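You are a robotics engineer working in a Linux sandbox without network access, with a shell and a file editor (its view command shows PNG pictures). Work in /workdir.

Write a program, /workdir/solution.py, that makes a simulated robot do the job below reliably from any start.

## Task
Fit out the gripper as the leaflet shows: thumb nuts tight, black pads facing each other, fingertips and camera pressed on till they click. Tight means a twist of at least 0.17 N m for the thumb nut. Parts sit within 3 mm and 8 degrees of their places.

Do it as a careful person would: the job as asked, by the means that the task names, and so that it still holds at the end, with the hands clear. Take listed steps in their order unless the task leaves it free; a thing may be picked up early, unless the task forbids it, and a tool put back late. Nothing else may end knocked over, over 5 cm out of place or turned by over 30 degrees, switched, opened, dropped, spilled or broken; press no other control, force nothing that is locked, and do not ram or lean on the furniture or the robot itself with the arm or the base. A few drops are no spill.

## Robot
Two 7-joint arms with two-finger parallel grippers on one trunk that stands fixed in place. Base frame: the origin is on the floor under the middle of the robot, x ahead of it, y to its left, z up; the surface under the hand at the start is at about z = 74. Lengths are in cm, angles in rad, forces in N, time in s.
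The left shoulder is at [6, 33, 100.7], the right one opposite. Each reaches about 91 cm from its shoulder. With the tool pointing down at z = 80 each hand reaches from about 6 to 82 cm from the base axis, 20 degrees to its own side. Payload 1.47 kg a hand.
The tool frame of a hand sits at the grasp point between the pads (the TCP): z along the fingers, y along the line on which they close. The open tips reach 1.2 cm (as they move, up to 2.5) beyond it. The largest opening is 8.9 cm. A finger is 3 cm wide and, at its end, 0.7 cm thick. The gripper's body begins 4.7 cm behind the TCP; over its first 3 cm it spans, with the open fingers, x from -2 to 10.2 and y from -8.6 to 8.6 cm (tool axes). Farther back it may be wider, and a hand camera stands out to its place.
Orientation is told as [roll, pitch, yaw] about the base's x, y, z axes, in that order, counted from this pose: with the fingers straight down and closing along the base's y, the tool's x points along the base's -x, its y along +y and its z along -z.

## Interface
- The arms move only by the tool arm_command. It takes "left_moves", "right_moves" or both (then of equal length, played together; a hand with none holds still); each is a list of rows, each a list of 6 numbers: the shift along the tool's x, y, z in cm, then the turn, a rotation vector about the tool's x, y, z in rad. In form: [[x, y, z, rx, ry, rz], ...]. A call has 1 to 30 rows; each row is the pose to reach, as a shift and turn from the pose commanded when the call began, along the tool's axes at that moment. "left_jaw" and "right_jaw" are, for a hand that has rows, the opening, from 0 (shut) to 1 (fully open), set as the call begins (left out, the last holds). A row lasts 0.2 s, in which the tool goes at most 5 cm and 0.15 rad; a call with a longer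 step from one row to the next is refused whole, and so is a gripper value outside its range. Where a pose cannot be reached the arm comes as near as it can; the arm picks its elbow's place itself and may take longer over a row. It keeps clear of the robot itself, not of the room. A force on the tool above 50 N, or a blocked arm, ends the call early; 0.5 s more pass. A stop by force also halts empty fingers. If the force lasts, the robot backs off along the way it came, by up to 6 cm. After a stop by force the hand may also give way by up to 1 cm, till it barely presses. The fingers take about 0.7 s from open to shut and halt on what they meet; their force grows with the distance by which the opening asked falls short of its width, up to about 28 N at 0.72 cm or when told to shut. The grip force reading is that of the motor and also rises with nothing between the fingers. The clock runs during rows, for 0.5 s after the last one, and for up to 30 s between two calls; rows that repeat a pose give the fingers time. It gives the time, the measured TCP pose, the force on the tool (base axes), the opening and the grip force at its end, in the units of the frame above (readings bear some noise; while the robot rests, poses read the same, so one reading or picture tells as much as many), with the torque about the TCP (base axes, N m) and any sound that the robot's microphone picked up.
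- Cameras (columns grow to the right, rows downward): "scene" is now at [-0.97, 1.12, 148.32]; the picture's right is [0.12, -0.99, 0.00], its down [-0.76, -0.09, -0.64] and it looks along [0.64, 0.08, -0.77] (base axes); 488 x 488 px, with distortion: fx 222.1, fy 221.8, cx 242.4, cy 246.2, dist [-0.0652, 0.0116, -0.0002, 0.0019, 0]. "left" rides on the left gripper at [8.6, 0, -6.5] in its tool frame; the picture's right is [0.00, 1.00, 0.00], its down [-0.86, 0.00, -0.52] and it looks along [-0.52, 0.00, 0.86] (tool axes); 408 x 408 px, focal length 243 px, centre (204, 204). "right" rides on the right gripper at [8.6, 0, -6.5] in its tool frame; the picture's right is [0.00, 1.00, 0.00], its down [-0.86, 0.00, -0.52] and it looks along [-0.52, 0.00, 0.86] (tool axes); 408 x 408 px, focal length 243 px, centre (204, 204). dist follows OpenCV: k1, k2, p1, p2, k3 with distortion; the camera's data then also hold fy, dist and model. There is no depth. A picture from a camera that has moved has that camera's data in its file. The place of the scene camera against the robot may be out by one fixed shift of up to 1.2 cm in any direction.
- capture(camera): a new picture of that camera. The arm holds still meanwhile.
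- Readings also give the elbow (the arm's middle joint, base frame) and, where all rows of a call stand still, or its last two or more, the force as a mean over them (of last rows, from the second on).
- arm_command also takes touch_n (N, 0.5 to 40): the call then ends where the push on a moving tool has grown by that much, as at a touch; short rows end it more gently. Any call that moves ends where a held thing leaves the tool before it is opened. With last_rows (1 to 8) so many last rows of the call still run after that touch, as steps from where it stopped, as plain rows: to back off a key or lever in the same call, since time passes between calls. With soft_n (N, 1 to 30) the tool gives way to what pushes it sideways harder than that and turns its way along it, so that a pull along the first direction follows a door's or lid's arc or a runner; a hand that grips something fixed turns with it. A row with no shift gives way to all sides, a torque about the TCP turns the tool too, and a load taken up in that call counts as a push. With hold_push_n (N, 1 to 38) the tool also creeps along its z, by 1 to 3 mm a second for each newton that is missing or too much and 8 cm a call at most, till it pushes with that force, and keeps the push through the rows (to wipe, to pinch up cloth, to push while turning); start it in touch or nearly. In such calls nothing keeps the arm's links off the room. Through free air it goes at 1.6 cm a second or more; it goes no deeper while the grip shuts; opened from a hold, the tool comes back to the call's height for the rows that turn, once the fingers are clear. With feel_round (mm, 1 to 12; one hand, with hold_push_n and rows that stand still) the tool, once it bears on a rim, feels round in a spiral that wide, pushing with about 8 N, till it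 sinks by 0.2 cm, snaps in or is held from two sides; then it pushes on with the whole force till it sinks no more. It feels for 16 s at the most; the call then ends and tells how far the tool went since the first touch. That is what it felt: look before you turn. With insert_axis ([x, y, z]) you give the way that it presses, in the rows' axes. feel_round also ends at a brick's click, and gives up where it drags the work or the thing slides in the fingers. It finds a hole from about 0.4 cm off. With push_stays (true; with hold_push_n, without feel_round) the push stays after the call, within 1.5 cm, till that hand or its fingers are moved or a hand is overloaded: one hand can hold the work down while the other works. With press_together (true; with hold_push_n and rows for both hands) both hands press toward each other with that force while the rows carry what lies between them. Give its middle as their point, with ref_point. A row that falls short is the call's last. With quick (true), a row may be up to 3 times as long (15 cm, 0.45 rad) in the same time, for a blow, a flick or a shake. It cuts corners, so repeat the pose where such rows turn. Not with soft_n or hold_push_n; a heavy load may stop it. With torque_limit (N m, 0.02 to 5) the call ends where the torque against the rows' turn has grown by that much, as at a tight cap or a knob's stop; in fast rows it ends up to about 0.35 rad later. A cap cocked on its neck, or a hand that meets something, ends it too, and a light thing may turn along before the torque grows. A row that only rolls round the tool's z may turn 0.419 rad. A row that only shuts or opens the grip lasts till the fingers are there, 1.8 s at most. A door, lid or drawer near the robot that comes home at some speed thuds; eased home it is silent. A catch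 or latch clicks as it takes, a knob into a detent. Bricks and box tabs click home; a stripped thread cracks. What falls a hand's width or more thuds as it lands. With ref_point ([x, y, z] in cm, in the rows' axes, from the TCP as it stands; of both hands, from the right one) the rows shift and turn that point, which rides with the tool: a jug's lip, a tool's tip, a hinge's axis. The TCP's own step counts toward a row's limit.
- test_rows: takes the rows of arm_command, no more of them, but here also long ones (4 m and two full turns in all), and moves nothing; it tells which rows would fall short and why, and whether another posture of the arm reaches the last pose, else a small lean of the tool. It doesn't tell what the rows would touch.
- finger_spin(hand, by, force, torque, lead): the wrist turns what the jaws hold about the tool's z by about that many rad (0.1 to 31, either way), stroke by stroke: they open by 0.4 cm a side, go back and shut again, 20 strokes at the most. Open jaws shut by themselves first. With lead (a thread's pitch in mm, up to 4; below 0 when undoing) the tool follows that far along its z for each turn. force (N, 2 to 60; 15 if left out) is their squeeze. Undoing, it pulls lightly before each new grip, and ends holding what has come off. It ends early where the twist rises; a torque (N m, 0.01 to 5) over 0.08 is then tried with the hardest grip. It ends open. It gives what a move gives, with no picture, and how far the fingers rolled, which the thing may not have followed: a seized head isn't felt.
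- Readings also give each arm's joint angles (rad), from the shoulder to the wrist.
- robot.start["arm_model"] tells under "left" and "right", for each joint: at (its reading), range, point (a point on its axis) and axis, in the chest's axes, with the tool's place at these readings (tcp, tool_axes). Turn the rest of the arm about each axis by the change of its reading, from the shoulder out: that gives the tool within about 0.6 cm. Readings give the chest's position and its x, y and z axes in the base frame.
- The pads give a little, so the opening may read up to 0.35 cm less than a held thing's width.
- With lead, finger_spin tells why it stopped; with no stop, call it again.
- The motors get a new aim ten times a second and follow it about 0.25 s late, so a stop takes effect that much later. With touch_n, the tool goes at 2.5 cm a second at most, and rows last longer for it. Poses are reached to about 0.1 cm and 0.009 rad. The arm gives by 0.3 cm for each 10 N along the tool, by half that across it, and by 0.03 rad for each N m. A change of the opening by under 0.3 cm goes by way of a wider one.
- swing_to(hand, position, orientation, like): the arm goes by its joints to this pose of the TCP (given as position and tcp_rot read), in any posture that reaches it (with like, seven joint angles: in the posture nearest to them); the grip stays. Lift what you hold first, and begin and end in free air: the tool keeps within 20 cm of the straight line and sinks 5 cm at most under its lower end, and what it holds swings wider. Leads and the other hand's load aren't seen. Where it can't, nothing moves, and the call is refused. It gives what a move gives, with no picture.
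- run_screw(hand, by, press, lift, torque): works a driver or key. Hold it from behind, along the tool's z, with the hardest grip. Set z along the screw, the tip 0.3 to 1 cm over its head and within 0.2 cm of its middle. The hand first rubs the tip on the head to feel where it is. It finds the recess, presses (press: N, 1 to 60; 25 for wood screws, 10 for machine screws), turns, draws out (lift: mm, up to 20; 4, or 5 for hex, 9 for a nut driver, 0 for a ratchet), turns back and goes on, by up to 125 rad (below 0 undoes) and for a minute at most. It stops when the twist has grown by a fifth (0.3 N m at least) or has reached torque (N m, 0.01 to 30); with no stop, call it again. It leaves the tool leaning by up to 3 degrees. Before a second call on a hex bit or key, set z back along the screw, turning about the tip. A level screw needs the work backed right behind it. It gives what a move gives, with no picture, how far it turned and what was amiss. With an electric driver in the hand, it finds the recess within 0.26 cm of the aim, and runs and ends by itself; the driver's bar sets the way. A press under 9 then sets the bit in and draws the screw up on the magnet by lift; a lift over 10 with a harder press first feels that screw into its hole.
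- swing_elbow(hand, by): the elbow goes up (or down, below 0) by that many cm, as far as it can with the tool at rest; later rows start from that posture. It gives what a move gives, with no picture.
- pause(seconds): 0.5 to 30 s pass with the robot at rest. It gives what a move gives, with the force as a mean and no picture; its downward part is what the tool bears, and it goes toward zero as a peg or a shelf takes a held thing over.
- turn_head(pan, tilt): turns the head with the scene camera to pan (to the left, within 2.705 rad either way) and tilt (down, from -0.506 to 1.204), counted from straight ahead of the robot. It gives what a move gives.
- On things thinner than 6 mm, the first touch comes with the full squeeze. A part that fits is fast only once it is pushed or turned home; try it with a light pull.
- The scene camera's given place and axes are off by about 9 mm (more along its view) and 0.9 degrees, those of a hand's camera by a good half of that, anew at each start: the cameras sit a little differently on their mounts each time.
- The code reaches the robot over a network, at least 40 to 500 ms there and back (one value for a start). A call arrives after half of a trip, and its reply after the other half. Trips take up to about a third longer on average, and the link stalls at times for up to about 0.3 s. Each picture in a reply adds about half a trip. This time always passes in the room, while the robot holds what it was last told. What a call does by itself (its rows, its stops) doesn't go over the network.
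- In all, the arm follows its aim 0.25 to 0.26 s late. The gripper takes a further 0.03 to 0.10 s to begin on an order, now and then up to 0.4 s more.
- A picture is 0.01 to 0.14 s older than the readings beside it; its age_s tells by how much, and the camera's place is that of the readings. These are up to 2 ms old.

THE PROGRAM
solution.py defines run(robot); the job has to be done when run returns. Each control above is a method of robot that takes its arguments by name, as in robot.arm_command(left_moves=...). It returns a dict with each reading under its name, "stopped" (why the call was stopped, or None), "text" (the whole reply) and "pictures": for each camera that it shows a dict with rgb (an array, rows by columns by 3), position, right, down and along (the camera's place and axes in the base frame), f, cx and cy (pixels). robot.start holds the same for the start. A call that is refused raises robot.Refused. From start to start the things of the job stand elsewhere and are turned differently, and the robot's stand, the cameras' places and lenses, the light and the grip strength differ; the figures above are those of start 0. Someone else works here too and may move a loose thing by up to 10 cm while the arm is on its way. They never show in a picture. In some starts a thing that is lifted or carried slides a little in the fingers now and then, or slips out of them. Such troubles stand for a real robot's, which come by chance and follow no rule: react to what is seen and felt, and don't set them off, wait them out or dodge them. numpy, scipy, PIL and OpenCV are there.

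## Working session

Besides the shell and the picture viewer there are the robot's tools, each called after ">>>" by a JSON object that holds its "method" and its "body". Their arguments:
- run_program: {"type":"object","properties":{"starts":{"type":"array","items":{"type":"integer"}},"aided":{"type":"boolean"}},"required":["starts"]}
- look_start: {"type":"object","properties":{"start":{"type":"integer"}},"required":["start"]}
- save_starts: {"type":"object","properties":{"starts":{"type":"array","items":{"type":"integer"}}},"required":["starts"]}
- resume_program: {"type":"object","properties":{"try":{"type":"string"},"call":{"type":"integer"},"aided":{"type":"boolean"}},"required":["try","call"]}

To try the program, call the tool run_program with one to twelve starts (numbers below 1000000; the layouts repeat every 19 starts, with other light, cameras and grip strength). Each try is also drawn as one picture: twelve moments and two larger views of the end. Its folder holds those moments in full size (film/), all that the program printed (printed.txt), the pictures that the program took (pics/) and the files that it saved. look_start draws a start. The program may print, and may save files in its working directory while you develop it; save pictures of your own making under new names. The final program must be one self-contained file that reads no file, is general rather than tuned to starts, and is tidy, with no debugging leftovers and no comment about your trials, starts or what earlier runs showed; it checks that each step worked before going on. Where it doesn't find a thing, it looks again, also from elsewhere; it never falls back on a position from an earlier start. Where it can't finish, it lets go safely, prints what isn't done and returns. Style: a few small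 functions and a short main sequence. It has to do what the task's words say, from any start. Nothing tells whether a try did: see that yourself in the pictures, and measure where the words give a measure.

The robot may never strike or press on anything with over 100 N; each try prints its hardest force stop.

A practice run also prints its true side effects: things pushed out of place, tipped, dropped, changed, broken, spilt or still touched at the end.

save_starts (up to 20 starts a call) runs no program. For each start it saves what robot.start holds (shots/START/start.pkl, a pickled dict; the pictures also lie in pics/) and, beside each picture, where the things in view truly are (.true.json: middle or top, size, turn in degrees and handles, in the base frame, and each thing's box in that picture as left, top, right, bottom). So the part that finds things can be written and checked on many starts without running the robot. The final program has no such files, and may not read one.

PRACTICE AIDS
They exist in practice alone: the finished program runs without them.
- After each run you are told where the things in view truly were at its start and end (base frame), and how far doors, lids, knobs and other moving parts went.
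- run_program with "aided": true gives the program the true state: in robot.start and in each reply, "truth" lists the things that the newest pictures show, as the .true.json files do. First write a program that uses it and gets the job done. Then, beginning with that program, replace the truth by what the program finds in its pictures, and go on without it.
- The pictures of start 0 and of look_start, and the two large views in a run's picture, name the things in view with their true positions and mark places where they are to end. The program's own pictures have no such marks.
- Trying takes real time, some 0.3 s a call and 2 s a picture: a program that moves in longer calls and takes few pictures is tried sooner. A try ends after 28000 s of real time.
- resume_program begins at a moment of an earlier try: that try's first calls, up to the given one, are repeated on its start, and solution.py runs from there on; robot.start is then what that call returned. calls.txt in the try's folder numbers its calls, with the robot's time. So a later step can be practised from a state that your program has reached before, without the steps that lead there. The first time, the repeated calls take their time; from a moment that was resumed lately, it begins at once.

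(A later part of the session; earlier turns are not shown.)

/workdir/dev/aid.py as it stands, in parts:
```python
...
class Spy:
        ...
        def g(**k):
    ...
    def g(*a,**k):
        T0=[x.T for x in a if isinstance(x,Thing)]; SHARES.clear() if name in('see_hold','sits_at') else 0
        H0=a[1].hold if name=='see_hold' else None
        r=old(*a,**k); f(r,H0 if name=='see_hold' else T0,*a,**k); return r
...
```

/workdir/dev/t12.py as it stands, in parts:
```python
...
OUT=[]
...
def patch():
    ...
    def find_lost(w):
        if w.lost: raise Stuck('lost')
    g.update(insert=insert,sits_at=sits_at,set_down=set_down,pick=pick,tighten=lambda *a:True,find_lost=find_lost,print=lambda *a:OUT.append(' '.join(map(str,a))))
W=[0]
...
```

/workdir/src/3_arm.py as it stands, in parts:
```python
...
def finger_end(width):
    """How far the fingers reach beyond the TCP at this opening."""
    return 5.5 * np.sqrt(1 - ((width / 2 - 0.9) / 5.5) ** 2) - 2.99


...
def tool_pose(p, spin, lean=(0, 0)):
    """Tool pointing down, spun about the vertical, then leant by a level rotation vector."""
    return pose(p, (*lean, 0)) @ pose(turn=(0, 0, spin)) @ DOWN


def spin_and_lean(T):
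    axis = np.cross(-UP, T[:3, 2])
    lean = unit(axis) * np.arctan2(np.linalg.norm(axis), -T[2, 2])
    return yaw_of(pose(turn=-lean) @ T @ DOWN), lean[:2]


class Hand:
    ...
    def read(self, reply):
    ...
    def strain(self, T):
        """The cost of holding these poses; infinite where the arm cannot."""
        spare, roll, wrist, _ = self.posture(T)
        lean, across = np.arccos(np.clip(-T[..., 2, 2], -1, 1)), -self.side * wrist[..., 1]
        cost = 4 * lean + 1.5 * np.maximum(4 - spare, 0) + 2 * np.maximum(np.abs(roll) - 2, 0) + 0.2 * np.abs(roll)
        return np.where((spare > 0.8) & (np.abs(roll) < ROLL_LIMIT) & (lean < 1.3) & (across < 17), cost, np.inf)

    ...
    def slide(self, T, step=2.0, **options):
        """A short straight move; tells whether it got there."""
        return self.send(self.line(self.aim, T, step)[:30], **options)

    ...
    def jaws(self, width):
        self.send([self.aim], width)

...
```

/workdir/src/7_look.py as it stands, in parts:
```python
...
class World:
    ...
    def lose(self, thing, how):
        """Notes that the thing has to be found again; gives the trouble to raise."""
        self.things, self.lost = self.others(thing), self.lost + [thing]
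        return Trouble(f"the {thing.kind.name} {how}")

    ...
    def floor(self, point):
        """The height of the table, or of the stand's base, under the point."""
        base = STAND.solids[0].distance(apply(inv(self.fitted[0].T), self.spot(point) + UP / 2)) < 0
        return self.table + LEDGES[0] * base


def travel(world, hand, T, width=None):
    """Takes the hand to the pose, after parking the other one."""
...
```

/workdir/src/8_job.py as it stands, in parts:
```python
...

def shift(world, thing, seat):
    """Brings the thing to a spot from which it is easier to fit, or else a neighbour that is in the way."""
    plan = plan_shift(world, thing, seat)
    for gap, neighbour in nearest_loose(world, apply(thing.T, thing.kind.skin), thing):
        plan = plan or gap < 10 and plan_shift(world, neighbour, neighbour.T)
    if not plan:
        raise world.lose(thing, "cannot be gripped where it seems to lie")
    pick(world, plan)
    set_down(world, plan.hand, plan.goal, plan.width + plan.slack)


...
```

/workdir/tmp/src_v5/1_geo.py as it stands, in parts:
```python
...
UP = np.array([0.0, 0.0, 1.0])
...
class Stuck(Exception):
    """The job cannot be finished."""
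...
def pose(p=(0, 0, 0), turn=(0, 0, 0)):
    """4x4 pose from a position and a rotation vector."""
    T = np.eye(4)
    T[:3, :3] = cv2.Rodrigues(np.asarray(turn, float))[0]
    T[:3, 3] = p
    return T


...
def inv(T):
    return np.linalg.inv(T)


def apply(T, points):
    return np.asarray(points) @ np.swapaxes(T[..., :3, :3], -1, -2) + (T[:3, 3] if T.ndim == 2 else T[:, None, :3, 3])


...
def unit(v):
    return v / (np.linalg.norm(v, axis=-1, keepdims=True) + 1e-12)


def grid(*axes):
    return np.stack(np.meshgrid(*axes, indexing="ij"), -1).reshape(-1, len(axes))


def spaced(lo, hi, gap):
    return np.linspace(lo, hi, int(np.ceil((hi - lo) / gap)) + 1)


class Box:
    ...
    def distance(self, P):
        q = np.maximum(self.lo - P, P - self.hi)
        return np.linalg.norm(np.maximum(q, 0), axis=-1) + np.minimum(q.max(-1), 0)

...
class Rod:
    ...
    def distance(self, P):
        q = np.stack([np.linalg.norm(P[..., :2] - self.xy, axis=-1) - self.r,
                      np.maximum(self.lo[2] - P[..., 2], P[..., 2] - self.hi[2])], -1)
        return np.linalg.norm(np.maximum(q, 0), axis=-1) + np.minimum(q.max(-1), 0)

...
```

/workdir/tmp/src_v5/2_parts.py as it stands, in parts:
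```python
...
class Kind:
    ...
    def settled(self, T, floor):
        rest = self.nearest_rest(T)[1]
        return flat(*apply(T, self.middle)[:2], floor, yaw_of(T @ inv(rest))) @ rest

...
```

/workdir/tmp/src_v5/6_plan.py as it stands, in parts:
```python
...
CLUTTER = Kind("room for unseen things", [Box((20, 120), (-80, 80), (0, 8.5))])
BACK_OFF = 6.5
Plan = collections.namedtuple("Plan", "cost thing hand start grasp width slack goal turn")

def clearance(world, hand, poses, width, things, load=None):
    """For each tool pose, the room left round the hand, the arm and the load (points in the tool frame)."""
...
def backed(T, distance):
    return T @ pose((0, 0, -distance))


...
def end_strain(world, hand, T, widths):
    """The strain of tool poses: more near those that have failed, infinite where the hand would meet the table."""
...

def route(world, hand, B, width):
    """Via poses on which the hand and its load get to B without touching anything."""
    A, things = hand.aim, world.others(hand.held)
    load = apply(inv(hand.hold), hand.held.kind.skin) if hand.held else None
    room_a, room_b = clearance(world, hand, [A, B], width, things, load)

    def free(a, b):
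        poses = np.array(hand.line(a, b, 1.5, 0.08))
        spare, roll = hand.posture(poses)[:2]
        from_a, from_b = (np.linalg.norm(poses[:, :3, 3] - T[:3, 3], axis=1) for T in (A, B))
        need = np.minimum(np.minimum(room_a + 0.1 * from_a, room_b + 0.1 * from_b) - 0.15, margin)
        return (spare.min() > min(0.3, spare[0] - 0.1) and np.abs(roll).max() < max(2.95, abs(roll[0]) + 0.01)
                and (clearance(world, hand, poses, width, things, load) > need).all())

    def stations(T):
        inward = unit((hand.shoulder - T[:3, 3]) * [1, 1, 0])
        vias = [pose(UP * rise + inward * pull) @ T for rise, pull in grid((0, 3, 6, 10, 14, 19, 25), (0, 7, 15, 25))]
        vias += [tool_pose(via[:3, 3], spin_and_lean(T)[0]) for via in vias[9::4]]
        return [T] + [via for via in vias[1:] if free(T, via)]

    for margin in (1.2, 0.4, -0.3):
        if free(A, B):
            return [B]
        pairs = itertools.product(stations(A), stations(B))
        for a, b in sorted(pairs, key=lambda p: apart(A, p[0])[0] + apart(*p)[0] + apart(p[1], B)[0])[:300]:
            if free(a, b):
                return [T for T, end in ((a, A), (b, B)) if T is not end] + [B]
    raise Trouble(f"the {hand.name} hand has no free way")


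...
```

```bash
cd /workdir; python3 - <<'E'
def sub(f,a,b):
    s=open(f).read(); assert s.count(a)==1,(f,a,s.count(a)); open(f,'w').write(s.replace(a,b))
P='src/6_plan.py'; J='src/8_job.py'
sub(P,"def route(",'''def open_ways(world, thing):
    """Level directions in which the thing can slide, and the cost of the place that each of them leads to."""
    P = apply(thing.T, thing.kind.skin) + 0.3 * UP
    for angle in np.radians(np.arange(0, 360, 20)):
        way = np.array([np.cos(angle), np.sin(angle), 0])
        swept, end = np.vstack([P + d * way for d in range(1, SWEEP)]), (thing.middle + SWEEP * way)[:2]
        if all(t.kind.distance(apply(inv(t.T), swept)).min() > -0.1 for t in world.others(thing)):
            yield way, np.linalg.norm(end - (50, 0)) - 2.5 * min(np.linalg.norm(end - world.fitted[0].T[:2, 3]), 14)


def plan_sweep(world, thing):
    """A hand, and the ends of a stroke of its shut fingers that pushes the thing into the open; or None."""
    P, others, found = apply(thing.T, thing.kind.skin), world.others(thing), []
    turns = np.array([backed(tool_pose((0, 0, 0), spin, lean * np.array([np.cos(to), np.sin(to)])), finger_end(0))
                      for spin, to, lean in grid(spaced(0, 5.5, 0.8), spaced(0, 5.8, 0.55), spaced(0.1, 1.25, 0.3))])
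    turns[:, 2, 3] += P[:, 2].min() + 0.3 + np.abs(turns[:, 2, :2]) @ (1.55, 0.72)
    for (way, cost), hand in itertools.product(open_ways(world, thing), world.hands):
        for aside, behind in grid(thing.kind.radius * np.array([-0.6, 0, 0.6]), (1.1, 2.0)):
            along, across = ((P - thing.middle) @ np.array([way, np.cross(UP, way)]).T).T
            rear = along[np.abs(across - aside) < 1.2].min(initial=SWEEP)
            starts = pose((thing.middle + (rear - behind) * way + aside * np.cross(UP, way)) * [1, 1, 0]) @ turns
            total = 0.4 * cost + abs(aside) + end_strain(world, hand, starts, 0)
            starts, total = starts[np.isfinite(total)], total[np.isfinite(total)]
            free = clearance(world, hand, starts, 0, world.things) > 0 if len(starts) else []
            found += [(c, hand, T, way * behind, way) for c, T in zip(total[free], starts[free])]
    for length in (SWEEP, SWEEP / 3):
        for _, hand, start, lead, way in sorted(found, key=lambda f: f[0])[:1500]:
            way_in = np.array([backed(start, d) for d in (1.5, 3, 4.5, BACK_OFF)])
            stroke = np.array([pose(t * (lead + length * way)) @ start for t in spaced(0, 1, 0.15)])
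            if (np.isfinite(hand.strain(np.r_[way_in, stroke])).all()
                    and clearance(world, hand, way_in, 0, world.things).min() > 0
                    and clearance(world, hand, stroke, 0, others).min() > 0):
                return hand, start, stroke[-1]
    return None


def route(''')
sub(P,"BACK_OFF = 6.5\n","BACK_OFF, SWEEP = 6.5, 6\n")
sub(J,"def shift(",'''def sweep(world, hand, start, end):
    """Makes a gentle stroke with shut fingers, and draws back the way it came."""
    world.trying = [start]
    hand.jaws(0)
    travel(world, hand, backed(start, BACK_OFF))
    if hand.slide(start, touch_n=4):
        hand.slide(end, 1.0, touch_n=5)
        hand.slide(start, touch_n=12)
    hand.slide(backed(start, BACK_OFF), touch_n=12)


def shift(''')
sub(J,'''        raise world.lose(thing, "cannot be gripped where it seems to lie")
''','''        stroke = plan_sweep(world, thing)
        if stroke:
            sweep(world, *stroke)
        raise world.lose(thing, "could not be gripped where it lay")
''')
sub('dev/t12.py',"""        if w.lost: raise Stuck('lost')
""","""        if w.lost and not SW: raise Stuck('lost')
        if w.lost:
            t=w.lost.pop(); h,a,b=SW.pop(); d=b[:3,3]-a[:3,3]; T=pose(d-1.0*unit(d))@t.T; t.T=t.kind.settled(T,w.floor(apply(T,t.kind.middle))); w.things.append(t)
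    SW=[]; _sweep=g['sweep']
    def sweep(w,h,a,b):
        OUT.append(f"SWEEP {h.name[0]}({np.degrees(np.linalg.norm(spin_and_lean(a)[1])):.0f}){(b[:3,3]-a[:3,3])[:2].round(0)}"); W[0]=0; _sweep(w,h,a,b); SW.append((h,a,b))
    g.update(sweep=sweep)
""")
E
cd dev; export OMP_NUM_THREADS=1 OPENBLAS_NUM_THREADS=1; (timeout 560 python3 t22.py 16 20 28 50 64 > ../tmp/f0.txt 2>&1 & timeout 560 python3 t22.py 80 41 59 73 101 > ../tmp/f1.txt 2>&1; wait); cat ../tmp/f[01].txt | sed 's/could not be gripped where it lay//g' | cut -c1-260
```

```text
16 L 9 mb nut rest 1 [-8.  3.  2.] 105s SWEEP r(22)[-8. -3.] !thumb nut  nut r9(30/40) (shift>0) nut r2(0/0)t1.2
20 L 16 finger rest 1 [2. 4. 2.] 46s nut r6(20/20) (shift>0) SWEEP l(55)[-8.  3.] !gripper finger  ger l6(0/0) (shift>1) ger l11(60/30) (shift>0) ger l2(0/0)
28 L 11 gertip rest 5 [8. 1. 1.] 37s SWEEP l(39)[ 1. -8.] !fingertip  SWEEP r(55)[5. 5.] !fingertip  !fingertip  STUCK lost
50 L 14 gertip rest 5 [ 5. -6.  2.] 64s SWEEP r(55)[-8. -3.] !fingertip  SWEEP r(39)[-8.  0.] !fingertip  tip l13(40/50) (shift>2) tip r13(50/40) (shift>0) tip r12(50/50)
64 L 9 camera rest 3 [-5.  4.  2.] 64s SWEEP r(39)[6. 5.] !wrist camera  era l11(50/40) (shift>1) era r10(60/30) (shift>0) era r5(10/10)
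80 L 16 gertip rest 0 [-5. -3.  2.] 57s !fingertip  STUCK lost
41 L 11 camera rest 3 [-6. -5.  2.] 72s SWEEP r(55)[-8.  0.] !wrist camera  era r10(60/30) (shift>2) era l11(50/40) (shift>0) era l5(10/10)
59 L 14 mb nut rest 2 [-3. -8.  2.] 111s tip l1(0/0) (shift>0) tip r21(26/26) (shift>0) SWEEP r(39)[-7. -2.] !thumb nut  nut r11(40/30) (shift>1) nut l9(60/10) (shift>0) nut r8(20/20)t0.8
73 L 14 mb nut rest 2 [-4.  6.  2.] 51s SWEEP l(55)[-8.  0.] !thumb nut  nut r12(40/30) (shift>1) nut l10(20/50) (shift>0) nut l4(10/10)t0.8
101 L 5 camera rest 0 [ 7. -3.  1.] 39s !wrist camera  STUCK lost
```

```bash
cd /workdir; ls; ls src dev; wc -l src/*.py; cat dev/build.py
```

```text
dev
pics
runs
shots
solution.py
src
start0
tmp
dev:
aid.py
base.py
build.py
cl.py
crop.py
drop.py
ds.py
e1.py
e2.py
e3.py
e4.py
e5.py
e6.py
e7.py
e8.py
e9.py
ev.py
ev2.py
f1.py
f2.py
f3.py
f4.py
f5.py
f6.py
full.py
fv.py
geo.py
hand0.py
jl.py
lf.py
lib.py
mont.py
mot.py
off.py
par.sh
res.py
shape.py
sm.sh
t1.py
t10.py
t11.py
t12.py
t13.py
t14.py
t15.py
t16.py
t17.py
t18.py
t19.py
t2.py
t20.py
t21.py
t22.py
t23.py
t3.py
t4.py
t5.py
t6.py
t7.py
t8.py
t9.py
top.py
tri.py
x1.py
x2.py
x3.py

src:
1_geo.py
2_parts.py
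3_arm.py
4_vision.py
5_find.py
6_plan.py
7_look.py
8_job.py
  184 src/1_geo.py
  149 src/2_parts.py
  196 src/3_arm.py
  151 src/4_vision.py
  181 src/5_find.py
  254 src/6_plan.py
  192 src/7_look.py
  354 src/8_job.py
 1661 total
import sys,glob,pickle,json,base64
src=''.join(open(f).read() for f in sorted(glob.glob('/workdir/src/[0-9]*.py')))
if len(sys.argv)>1:
    src+=open('/workdir/dev/aid.py').read()+open('/workdir/dev/'+sys.argv[1]).read()
    if '__STANDS__' in src:
        st=pickle.load(open('/workdir/tmp/stands.pkl','rb')); d={}
        for s in range(19):
            t=[t for t in json.load(open(f'/workdir/shots/{s}/pics/000_scene.true.json'))['things'] if t['name']=='camera plate']
            t=t or [t for t in json.load(open(f'/workdir/shots/{s}/pics/000_left.true.json'))['things'] if t['name']=='camera plate']
            t=t[0]; d[(t['centre'][0],t['centre'][1],t['yaw'],s)]=(round(float(st[s]['x']),1),round(float(st[s]['y']),1))
        src=src.replace('__STANDS__',repr(d))
    src=src.replace('__N__',sys.argv[3] if len(sys.argv)>3 else '9')
    if len(sys.argv)>2:
        b=open(sys.argv[2],'rb').read(); src=src.replace('__STATE__','pickle.loads(base64.b64decode(%r))'%base64.b64encode(b)); print('call',pickle.loads(b)['call'])
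else: src=src.rstrip()+'\n'
compile(src,'s','exec'); open('/workdir/solution.py','w').write(src)
```

```bash
cd /workdir; cat src/7_*.py; cat src/8_job.py
```

```text
# ---------------------------------------------------------------- going and looking

TABLE_MIDDLE, TABLE_REACH = (65, 0), 50
LEDGES = (0.92, 4.7, 11.4, 13, 17.5)  # heights on the stand and the gripper at which a fallen part may lie


class World:
    """The two hands and all that is known about the table."""

    def __init__(self, robot):
        self.robot, self.table, self.outline = robot, 74.0, None
        self.hands = [Hand(robot, "left"), Hand(robot, "right")]
        self.things, self.lost, self.fitted, self.walls = [], [], [], []
        self.busy, self.trying, self.failed = None, [], []

    def others(self, thing):
        return [t for t in self.things if t is not thing]

    def loose(self, kind=None):
        return [t for t in self.things if t.kind.grips and not t.fixed and kind in (None, t.kind)]

    def clicks(self):
        return sum(hand.clicks for hand in self.hands)

    def lose(self, thing, how):
        """Notes that the thing has to be found again; gives the trouble to raise."""
        self.things, self.lost = self.others(thing), self.lost + [thing]
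        return Trouble(f"the {thing.kind.name} {how}")

    def spot(self, xy):
        return np.array([*xy[:2], self.table])

    def floor(self, point):
        """The height of the table, or of the stand's base, under the point."""
        base = STAND.solids[0].distance(apply(inv(self.fitted[0].T), self.spot(point) + UP / 2)) < 0
        return self.table + LEDGES[0] * base


def travel(world, hand, T, width=None):
    """Takes the hand to the pose, after parking the other one."""
    if world.busy not in (None, hand):
        park(world, world.busy)
    world.busy = hand
    for via in route(world, hand, T, hand.width if width is None else max(width, hand.width)):
        if not hand.go(via, 2.5 if hand.held else 4.0, width=width):
            raise Trouble(f"the {hand.name} hand was stopped on its way")


def park(world, hand):
    world.busy = hand
    travel(world, hand, tool_pose(hand.home, np.pi + np.clip(hand.roll, -2.2, 2.2)))
    world.busy = None


def sight(bearing, dip):
    return np.array([np.cos(bearing) * np.cos(dip), np.sin(bearing) * np.cos(dip), -np.sin(dip)])


def bearing_to(hand, point):
    return np.arctan2(*(point - hand.shoulder)[1::-1])


def look(world, hand, point, distance, along):
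    """Takes a picture of the point, looking as nearly as it can along the given direction."""
    choices = []
    for farther in (0, 5, 12):
        poses, cost = viewpoints(world, hand, point, distance + farther)
        off = np.arccos(np.clip((poses @ MOUNT)[:, :3, 2] @ unit(along), -1, 1))
        choices += zip(0.1 * cost + off + 0.06 * farther, poses)
    if not choices:
        raise Trouble("there is no place to look from")
    travel(world, hand, min(choices, key=lambda c: c[0])[1])
    if hand.width < OPEN - 0.5:
        hand.jaws(OPEN)
    return hand.capture()


def look_round(world, point, distance=26):
    """Pictures of the point from three sides, by the hand that is best placed."""
    hand = min(world.hands, key=lambda h: np.linalg.norm(point - h.shoulder) - 6 * (h is world.busy))
    ahead = bearing_to(hand, point)
    return [look(world, hand, point, distance, sight(ahead + turn, dip))
            for turn, dip in ((-1, 0.95), (0, 1.25), (1, 0.95))]


def overview(world, hand):
    """Pictures of this hand's half of the table."""
    return [look(world, hand, world.spot((x, y * hand.side)), 36, sight(bearing * hand.side, 1.05))
            for x, y, bearing in ((52, 24, 0), (76, 26, 0), (48, 0, -0.6))]


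def round_the_stand(world, hand, stand):
    ahead = bearing_to(hand, stand.middle)
    return [look(world, hand, stand.middle, 25, sight(ahead + turn * hand.side, dip))
            for turn, dip in ((1.3, 1.1), (0.4, 0.65), (-0.3, 1.3), (-1.2, 0.9))]


def mark_table(world, views):
    """Notes where the table is, and takes its right edge for a wall."""
    world.outline = table_outline(views, world.table)
    world.walls = [Thing(WALL, flat(0, min(world.outline[:, 1].min() + 1.5, -48), world.table))]


def locate(world, kind, views, centre, reach, fallen):
    """The best match on the table; a fallen thing may also lie on the stand."""
    search, stand = search_for(kind, world.table, world.things, views), world.fitted[0]
    matches = [find(search, centre, reach, fallen)]
    away = np.linalg.norm(world.spot(centre) - world.spot(stand.middle))
    for ledge in LEDGES:
        if fallen and away < reach + 12 and best_of(matches)[0] < SURE:
            near = (centre, reach) if reach < 12 else (stand.middle, 12)
            matches.append(find(search._replace(floor=world.table + ledge), *near, fallen))
    return best_of(matches)


def seek(world, kind, views, centre, reach, fallen=False):
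    """Finds a thing of this kind, taking more pictures, and then looking farther off, until it is sure."""
    elsewhere = sorted(grid((48, 68, 88), (-28, 0, 28)), key=lambda p: np.linalg.norm(p - centre[:2]))
    studied, enough = [], FAIR
    while True:
        merit, thing = locate(world, kind, views, centre, reach, fallen)
        if merit > SURE and not fallen:
            return thing
        if merit > 0.4 and len(studied) < 6 and all(np.linalg.norm(thing.middle - p) > 4 for p in studied):
            studied.append(thing.middle)
            views += look_round(world, thing.middle, 19 + 1.5 * kind.radius)
            merit, thing = locate(world, kind, views, thing.middle, 5, fallen)
        elif merit < enough and elsewhere:
            views += look_round(world, world.spot(elsewhere.pop(0)), 32)
            reach, enough, fallen = min(reach + 12, TABLE_REACH), max(enough - 0.06, 0.6), bool(kind.grips)
            continue
        elif merit < enough:
            raise Stuck(f"a {kind.name} was not found")
        if merit > enough:
            return thing


def find_stand(world, views):
    """Finds the stand and calibrates the cameras on it; None if its edges don't fit."""
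    stand = find(search_for(STAND, world.table, [], views), TABLE_MIDDLE, 45)[1]
    leaflet = stand and find(search_for(LEAFLET, world.table, [stand], views), TABLE_MIDDLE, 55)[1]
    if not leaflet:
        return None
    world.things = [stand, leaflet]
    for hand in world.hands[::-1]:
        views += round_the_stand(world, hand, stand)
    stand = find(search_for(STAND, world.table, [], views), stand.middle, 8)[1] or stand
    trials = []
    for T in (stand.T, flipped(stand, FLIPS[0])):
        trial = Thing(STAND, T, fixed=True)
        trials.append((calibrate(world.hands, trial, views), trial, [hand.mount for hand in world.hands]))
    share, stand, mounts = best_of(trials)
    for hand, mount in zip(world.hands, mounts):
        hand.mount = mount
    for view in views:
        view.locate()
    return stand if share > 0.68 else None


def learn_scene(world):
    """Finds the stand, then all the other things."""
    left, right = world.hands
    views = [View(hand, world.robot.start["pictures"][hand.name]) for hand in world.hands]
    park(world, right)
    views.append(right.capture())
    mark_table(world, views)
    for _ in range(3):
        views += overview(world, left) + overview(world, right)
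        mark_table(world, views)
        stand = find_stand(world, views)
        if stand:
            break
        views += look_round(world, world.spot(TABLE_MIDDLE), 38)
    else:
        raise Stuck("the stand was not found")
    world.table, world.things, world.fitted = stand.T[2, 3], [stand], [stand]
    mark_table(world, views)
    for kind in (LEAFLET, BODY, PLATE, REST, CAMERA, TIP, TIP, NUT, NUT, FINGER, FINGER):
        world.things.append(seek(world, kind, views, TABLE_MIDDLE, TABLE_REACH))


def find_lost(world):
    """Finds the things that are no longer where they were."""
    while world.lost:
        thing = world.lost[0]
        views = look_round(world, world.spot(thing.middle), 32)
        found = seek(world, thing.kind, views, thing.middle, 18, fallen=True)
        thing.shifted &= np.linalg.norm(found.middle - thing.middle) < 3
        thing.T = found.T
        world.things.append(world.lost.pop(0))


# ---------------------------------------------------------------- handling a part

ON_PINS = (0.1, 0.1, 0.02, 1e-5, 1e-5, 0.03)
IN_HAND = (0.08, 0.05, 0.08, 0.01, 0.03, 0.01)
SLID = (0.3, 0.05, 0.3, 0.02, 0.12, 0.02)
SEATED = (0.05, 0.05, 0.3, 0.02, 0.02, 0.05)


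def confirm(world, thing, views):
    """Checks in these pictures that the thing is still at its place; gives its pose as they show it."""
    merit, seen = refit(search_for(thing.kind, world.floor(thing.middle), world.others(thing), views), thing.T)
    if merit < 0.65:
        raise world.lose(thing, "is not where it was")
    return seen.T


def grip(world, plan):
    """Looks at the thing from afar and from close by, and shuts the fingers on it."""
    thing, hand = plan.thing, plan.hand
    thing.T, world.trying = plan.start, [plan.start @ plan.grasp, plan.goal @ plan.grasp]
    far = look(world, hand, thing.middle, 24, (thing.T @ plan.grasp @ MOUNT)[:3, 2])
    confirm(world, thing, [far])
    travel(world, hand, backed(thing.T @ plan.grasp, BACK_OFF), plan.width + plan.slack)
    near = hand.capture()
    confirm(world, thing, [near])
    thing.T = confirm(world, thing, [far, near])
    if room_to_grip(world, hand, thing, thing.T, plan.grasp, plan.width, plan.slack) < -0.15:
        raise Trouble(f"there is no room to grip the {thing.kind.name} this way")
    hand.slide(backed(thing.T @ plan.grasp, BACK_OFF - 1.5))
    if hand.slide(thing.T @ plan.grasp, touch_n=6) or apart(hand.at, thing.T @ plan.grasp)[0] < 0.35:
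        hand.jaws(max(0, plan.width - 2))
    if not max(0.5, plan.width - 1.2) < hand.width < plan.width + 0.45:
        let_go(hand, plan.width + plan.slack)
        raise world.lose(thing, "did not come between the fingers")


def pick(world, plan):
    thing, hand = plan.thing, plan.hand
    grip(world, plan)
    missed = apply(inv(thing.T @ plan.grasp), hand.at[:3, 3]) * [1, 0, 1]
    hand.held, hand.hold, hand.grip = thing, plan.grasp @ pose(missed), hand.width
    lift(world, hand, 3.2)


def lift(world, hand, height):
    """Lifts the held thing; if it is stuck, lets go of it instead."""
    thing, top = hand.held, raised(hand.at, height)
    for _ in range(3):
        if hand.slide(top, 1.0, touch_n=12) or hand.at[2, 3] > top[2, 3] - 0.5:
            return
        held_at(world, hand)
    let_go(hand, hand.grip + 0.9)
    raise world.lose(thing, "is stuck")


def held_at(world, hand):
    """The pose of the held thing, after checking that the fingers still hold it."""
    thing = hand.held
    thing.T = hand.at @ inv(hand.hold)
    if hand.reply["stopped"] or abs(hand.width - hand.grip) > 0.4:
        hand.send([hand.aim] * 3)
    if hand.width < hand.grip - max(0.6, 0.2 * hand.grip):
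        hand.held = None
        raise world.lose(thing, "slipped out of the fingers")
    return thing.T


def see_hold(world, hand):
    """Looks how the held thing sits in the fingers; gives the picture and the share of its outline that fits."""
    thing, view = hand.held, hand.capture()
    held_at(world, hand)
    start, axes, others = view.tool @ inv(hand.hold), view.tool[:3, :3], world.others(thing)
    pads = view.tool @ pose((0, 0, finger_end(hand.width) - 1))
    thing.T = start
    best = fit(thing, [view], IN_HAND, others, axes)
    for far in (1, 2):
        for x, z, angle in far * grid((-0.5, 0, 0.5), (-0.4, 0, 0.4), (-0.25, 0, 0.25)) if best < 0.6 else ():
            trial = Thing(thing.kind, pads @ pose((x, 0, z), (0, angle, 0)) @ inv(pads) @ start)
            share = fit(trial, [view], SLID, others, axes, (7, 4, 2.5, 1.5, 1.5)) - 0.07 * far
            if share > best:
                best, thing.T = share, trial.T
    hand.hold = inv(thing.T) @ view.tool
    return view, best


def let_go(hand, opening):
    """Eases off, opens the fingers and draws them back."""
    if hand.aim is not hand.at:
        hand.send([hand.at])
    hand.jaws(opening)
    hand.held = None
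    hand.slide(backed(hand.aim, BACK_OFF), touch_n=12)


def set_down(world, hand, goal, opening):
    """Lowers the held thing onto the table and looks how it came to lie."""
    thing = hand.held
    travel(world, hand, raised(goal, 3) @ hand.hold)
    see_hold(world, hand)
    if not np.isfinite(end_strain(world, hand, raised(goal, 0.8)[None] @ hand.hold, hand.grip)):
        raise Trouble(f"the {thing.kind.name} has slid in the fingers")
    hand.slide(raised(goal, 1.5) @ hand.hold, touch_n=6)
    hand.slide(raised(hand.aim, -3), 0.3, touch_n=3)
    thing.T = thing.kind.settled(held_at(world, hand), world.table)
    let_go(hand, opening)
    thing.shifted = True
    thing.T = confirm(world, thing, [hand.capture()])


def put_aside(world, hand):
    """Sets the held thing down on a free spot, upright if the hold allows it."""
    thing, kind = hand.held, hand.held.kind
    held_at(world, hand)
    lift(world, hand, 1.5)
    see_hold(world, hand)
    rests = [kind.rests[0], *tilted(kind, kind.rests[:1], kind.steady), kind.nearest_rest(thing.T)[1]]
    goals = np.array([flat(*p, world.table, yaw) @ rest
                      for rest in rests for p in free_spots(world, thing) for yaw in spaced(0, 6, 0.3)])
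    room = clearance(world, hand, goals @ hand.hold, hand.grip + 1.8, world.others(thing))
    cost = hand.strain(goals @ hand.hold) + 12 * np.maximum(-room, 0) + 10 * np.arccos(np.clip(goals[:, 2, 2], -1, 1))
    set_down(world, hand, goals[cost.argmin()], hand.grip + 1.8)


def nearest_loose(world, points, but):
    """The loose parts by their distance from these points: distance and part."""
    gaps = [(t.kind.distance(apply(inv(t.T), points)).min(), t) for t in world.loose() if t is not but]
    return sorted(gaps, key=lambda gap: gap[0])


def sweep(world, hand, start, end):
    """Makes a gentle stroke with shut fingers, and draws back the way it came."""
    world.trying = [start]
    hand.jaws(0)
    travel(world, hand, backed(start, BACK_OFF))
    if hand.slide(start, touch_n=4):
        hand.slide(end, 1.0, touch_n=5)
        hand.slide(start, touch_n=12)
    hand.slide(backed(start, BACK_OFF), touch_n=12)


def shift(world, thing, seat):
    """Brings the thing to a spot from which it is easier to fit, or else a neighbour that is in the way."""
    plan = plan_shift(world, thing, seat)
    for gap, neighbour in nearest_loose(world, apply(thing.T, thing.kind.skin), thing):
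        plan = plan or gap < 10 and plan_shift(world, neighbour, neighbour.T)
    if not plan:
        stroke = plan_sweep(world, thing)
        if stroke:
            sweep(world, *stroke)
        raise world.lose(thing, "could not be gripped where it lay")
    pick(world, plan)
    set_down(world, plan.hand, plan.goal, plan.width + plan.slack)


def persist(world, step, *arguments):
    """Repeats a step until it says that it is done; after a mishap it first empties the hand and looks again."""
    world.failed = []
    for _ in range(20):
        try:
            if world.busy and world.busy.held:
                put_aside(world, world.busy)
            find_lost(world)
            if step(world, *arguments):
                return
        except Trouble as trouble:
            print("Trying again:", trouble)
            world.failed, world.trying = world.failed + world.trying, []
    raise Stuck("a step failed too often")


# ---------------------------------------------------------------- fitting the parts

# The leaflet's steps: the part, the step whose part it sits on (0 is the stand) and its seat on that part.
STEPS = ([(PLATE, 0, flat(0, 0, 4)), (BODY, 0, flat(0, 0, 4.7))]
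         + [(FINGER, 2, flat(0, 4.4 * s, 6.7, -s * QUARTER)) for s in (1, -1)]
         + [(NUT, 2, flat(0, 6.3 * s, 7.5)) for s in (1, -1)]
         + [(TIP, finger, flat(2.5, 0, 5.9)) for finger in (3, 4)] + [(CAMERA, 1, flat(-6.6, 0, 0.7))])
CLIPPED = (TIP, CAMERA)


def hold_will_do(world, plan, goal):
    """Whether the thing can be fitted as it now sits in the fingers."""
    hand, (off, turned) = plan.hand, apart(plan.hand.hold, plan.grasp)
    return off < 0.3 and turned < 0.12 or all(
        room_to_grip(world, hand, plan.thing, T, hand.hold, plan.width, plan.slack) > -0.2
        for T in strokes(goal, plan.turn))


def hover(world, plan, support, seat):
    """Brings the held thing just over its pins, by sight of both; gives the seat's pose."""
    thing, hand = plan.thing, plan.hand
    travel(world, hand, raised(support.T @ seat, thing.kind.engage + 1.2) @ hand.hold)
    for k in range(5):
        view, share = see_hold(world, hand)
        if support.kind is not STAND:
            fit(support, [view], ON_PINS, world.things, reaches=(3, 2, 1.5))
        if share < 0.3 or not hold_will_do(world, plan, support.T @ seat):
            raise Trouble(f"the {thing.kind.name} sits badly in the fingers")
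        above = raised(support.T @ seat, thing.kind.engage + 0.4)
        off, turned = apart(above, thing.T)
        hand.slide(above @ inv(thing.T) @ hand.aim)
        if k and off < 0.15 and turned < 0.03:
            break
    return support.T @ seat


def insert(world, plan, support):
    """Lowers the held thing over its pins, feeling for them if it catches; a clip is pressed until it clicks."""
    hand, kind, seat = plan.hand, plan.thing.kind, inv(support.T) @ plan.goal
    touch, push, gap = (4, 4, 0.78) if kind is NUT else (4, 14, 0) if kind in CLIPPED else (10, 10, 0.3)

    def home():
        return hand.clicks > clicks if kind in CLIPPED else held_at(world, hand)[2, 3] - goal[2, 3] < gap

    for attempt in range(3):
        goal, clicks = hover(world, plan, support, seat), hand.clicks
        hand.slide(raised(hand.aim, -kind.engage - 1 - 0.12 * touch), 0.4, touch_n=touch)
        if (attempt or kind in CLIPPED) and not home():
            hand.send([hand.aim] * 2, hold_push_n=push, feel_round=3, insert_axis=(-hand.aim[2, :3]).tolist())
        if home():
            return goal
        lift(world, hand, kind.engage + 1.2)
    raise Trouble(f"the {kind.name} does not go on")


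def tighten(plan, goal):
    """Runs the nut down its stud, stroke by stroke, and tightens it; tells whether it got tight.

    The last strokes twist as hard as the grip allows, and the twist at which one of them stops is the proof.
    """
    hand, free = plan.hand, 0

    def arc(end, step, height=0.1):
        start = wrap(-yaw_of(inv(goal) @ hand.aim @ inv(hand.hold)))
        angles = np.linspace(start, end, int(abs(end - start) / step) + 2)[1:]
        return [goal @ flat(0, 0, height, -angle) @ hand.hold for angle in angles]

    def stalls(limit, step):
        hand.send([hand.aim] + arc(0, 0.13), plan.width + 0.8)
        hand.send([hand.aim] * 2, 0)
        return not hand.send(arc(plan.turn, step), torque_limit=limit) and "torque" in str(hand.reply["stopped"])

    hand.send(arc(plan.turn, 0.13, (inv(goal) @ hand.held.T)[2, 3] - 0.1), torque_limit=0.2)
    for _ in range(int(65 / plan.turn)):
        if hand.width < plan.width - 0.8:
            break
        if not stalls(0.17, 0.13):
            free += plan.turn
        elif free > 20:
            stalls(0.3, 0.06)
            if any(stalls(limit, 0.06) for limit in (0.3, 0.25, 0.22, 0.2, 0.185)):
                return True
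    return False


def sits_at(world, hand, thing, goal):
    """Whether pictures show the thing at its place."""
    views = []
    for again in (False, True):
        views += look_round(world, thing.middle, 22) if again else [hand.capture()]
        trials = [Thing(thing.kind, raised(goal, height)) for height in (0, 0.4, 0.8, 1.3)]
        shares = [fit(trial, views, SEATED, world.others(thing)) for trial in trials]
        off, turned = apart(trials[np.argmax(shares + 0.04 * np.eye(4)[0])].T, goal)
        if max(shares) > 0.45 and off < 0.25 and turned < 0.12:
            return True
    return False


def must_move(world, plan, thing, seat):
    """The part that has to be shifted before this one can be fitted, if any."""
    gap, nearest = (nearest_loose(world, apply(seat, thing.kind.skin), thing) + [(np.inf, None)])[0]
    ready = thing.shifted and not thing.kind.moves_to_right(thing.T)
    if gap < 1 or not plan and ready and gap < 10 and not nearest.shifted:
        return nearest
    if not plan or plan.cost > 12 and not ready and plan.cost > cost_of(plan_shift(world, thing, seat)) + 4:
        return thing
    return None


def fit_part(world, kind, support, seat):
    """Fetches a part of this kind and fits it; gives False if it only brought a part to a better spot."""
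    plans = [(plan_fitting(world, thing, support.T @ seat), thing) for thing in world.loose(kind)]
    plan, thing = min(plans, key=lambda p: cost_of(p[0]))
    first = must_move(world, plan, thing, support.T @ seat)
    if first:
        shift(world, first, support.T @ seat)
        return False
    pick(world, plan)
    goal = insert(world, plan, support)
    tight = kind is NUT and tighten(plan, goal)
    let_go(plan.hand, plan.width + plan.slack)
    seated = sits_at(world, plan.hand, thing, goal)
    if kind is NUT and tight != seated:
        raise Stuck("a thumb nut is not both down and tight")
    if not seated:
        raise world.lose(thing, "does not sit at its place")
    thing.T, thing.fixed = goal, True
    world.fitted.append(thing)
    return True


def secure_clips(world):
    """Presses the clipped parts again, the latest first, if one was heard to come loose; tells if all are fast."""
    clipped = [thing for thing in world.fitted if thing.kind in CLIPPED]
    for thing in reversed(clipped):
        plan = world.clicks() < len(clipped) and plan_move(world, thing, [thing.T])
        if plan:
            grip(world, plan)
            plan.hand.slide(raised(plan.hand.aim, -1), 0.2, touch_n=10)
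            let_go(plan.hand, plan.width + plan.slack)
    return world.clicks() >= len(clipped)


def clear_the_way(world):
    """Brings forward a part that the growing gripper would shut in; gives True if there is none."""
    future, seats = copy.copy(world), [world.fitted[0].T]
    for kind, support, seat in STEPS:
        seats.append(seats[support] @ seat)
        later, thing = min(((cost_of(plan_shift(future, t, seats[-1])), t) for t in future.loose(kind)),
                           key=lambda c: c[0])
        if later > 9 and not thing.shifted and cost_of(plan_shift(world, thing, seats[-1])) < later - 4:
            shift(world, thing, seats[-1])
            return False
        future.things = future.others(thing) + [Thing(kind, seats[-1], fixed=True)]
    return True


def finish(world):
    """Sets down whatever the hand still holds and takes the hand away."""
    hand = world.busy
    for _ in range(3):
        with contextlib.suppress(Trouble):
            if hand and hand.held:
                put_aside(world, hand)
    with contextlib.suppress(Trouble):
        if hand and hand.held:
            hand.slide(raised(hand.aim, world.table - hand.aim[2, 3]), 1.0, touch_n=3)
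            let_go(hand, hand.grip + 1.8)
        if hand:
            park(world, hand)


def run(robot):
    world = World(robot)
    try:
        learn_scene(world)
        persist(world, clear_the_way)
        for kind, support, seat in STEPS:
            persist(world, fit_part, kind, world.fitted[support], seat)
            persist(world, secure_clips)
    except (Trouble, Stuck) as trouble:
        left = STEPS[max(len(world.fitted) - 1, 0):]
        print(f"Stopped: {trouble}. Not fitted:", ", ".join(kind.name for kind, _, _ in left))
    finish(world)
```

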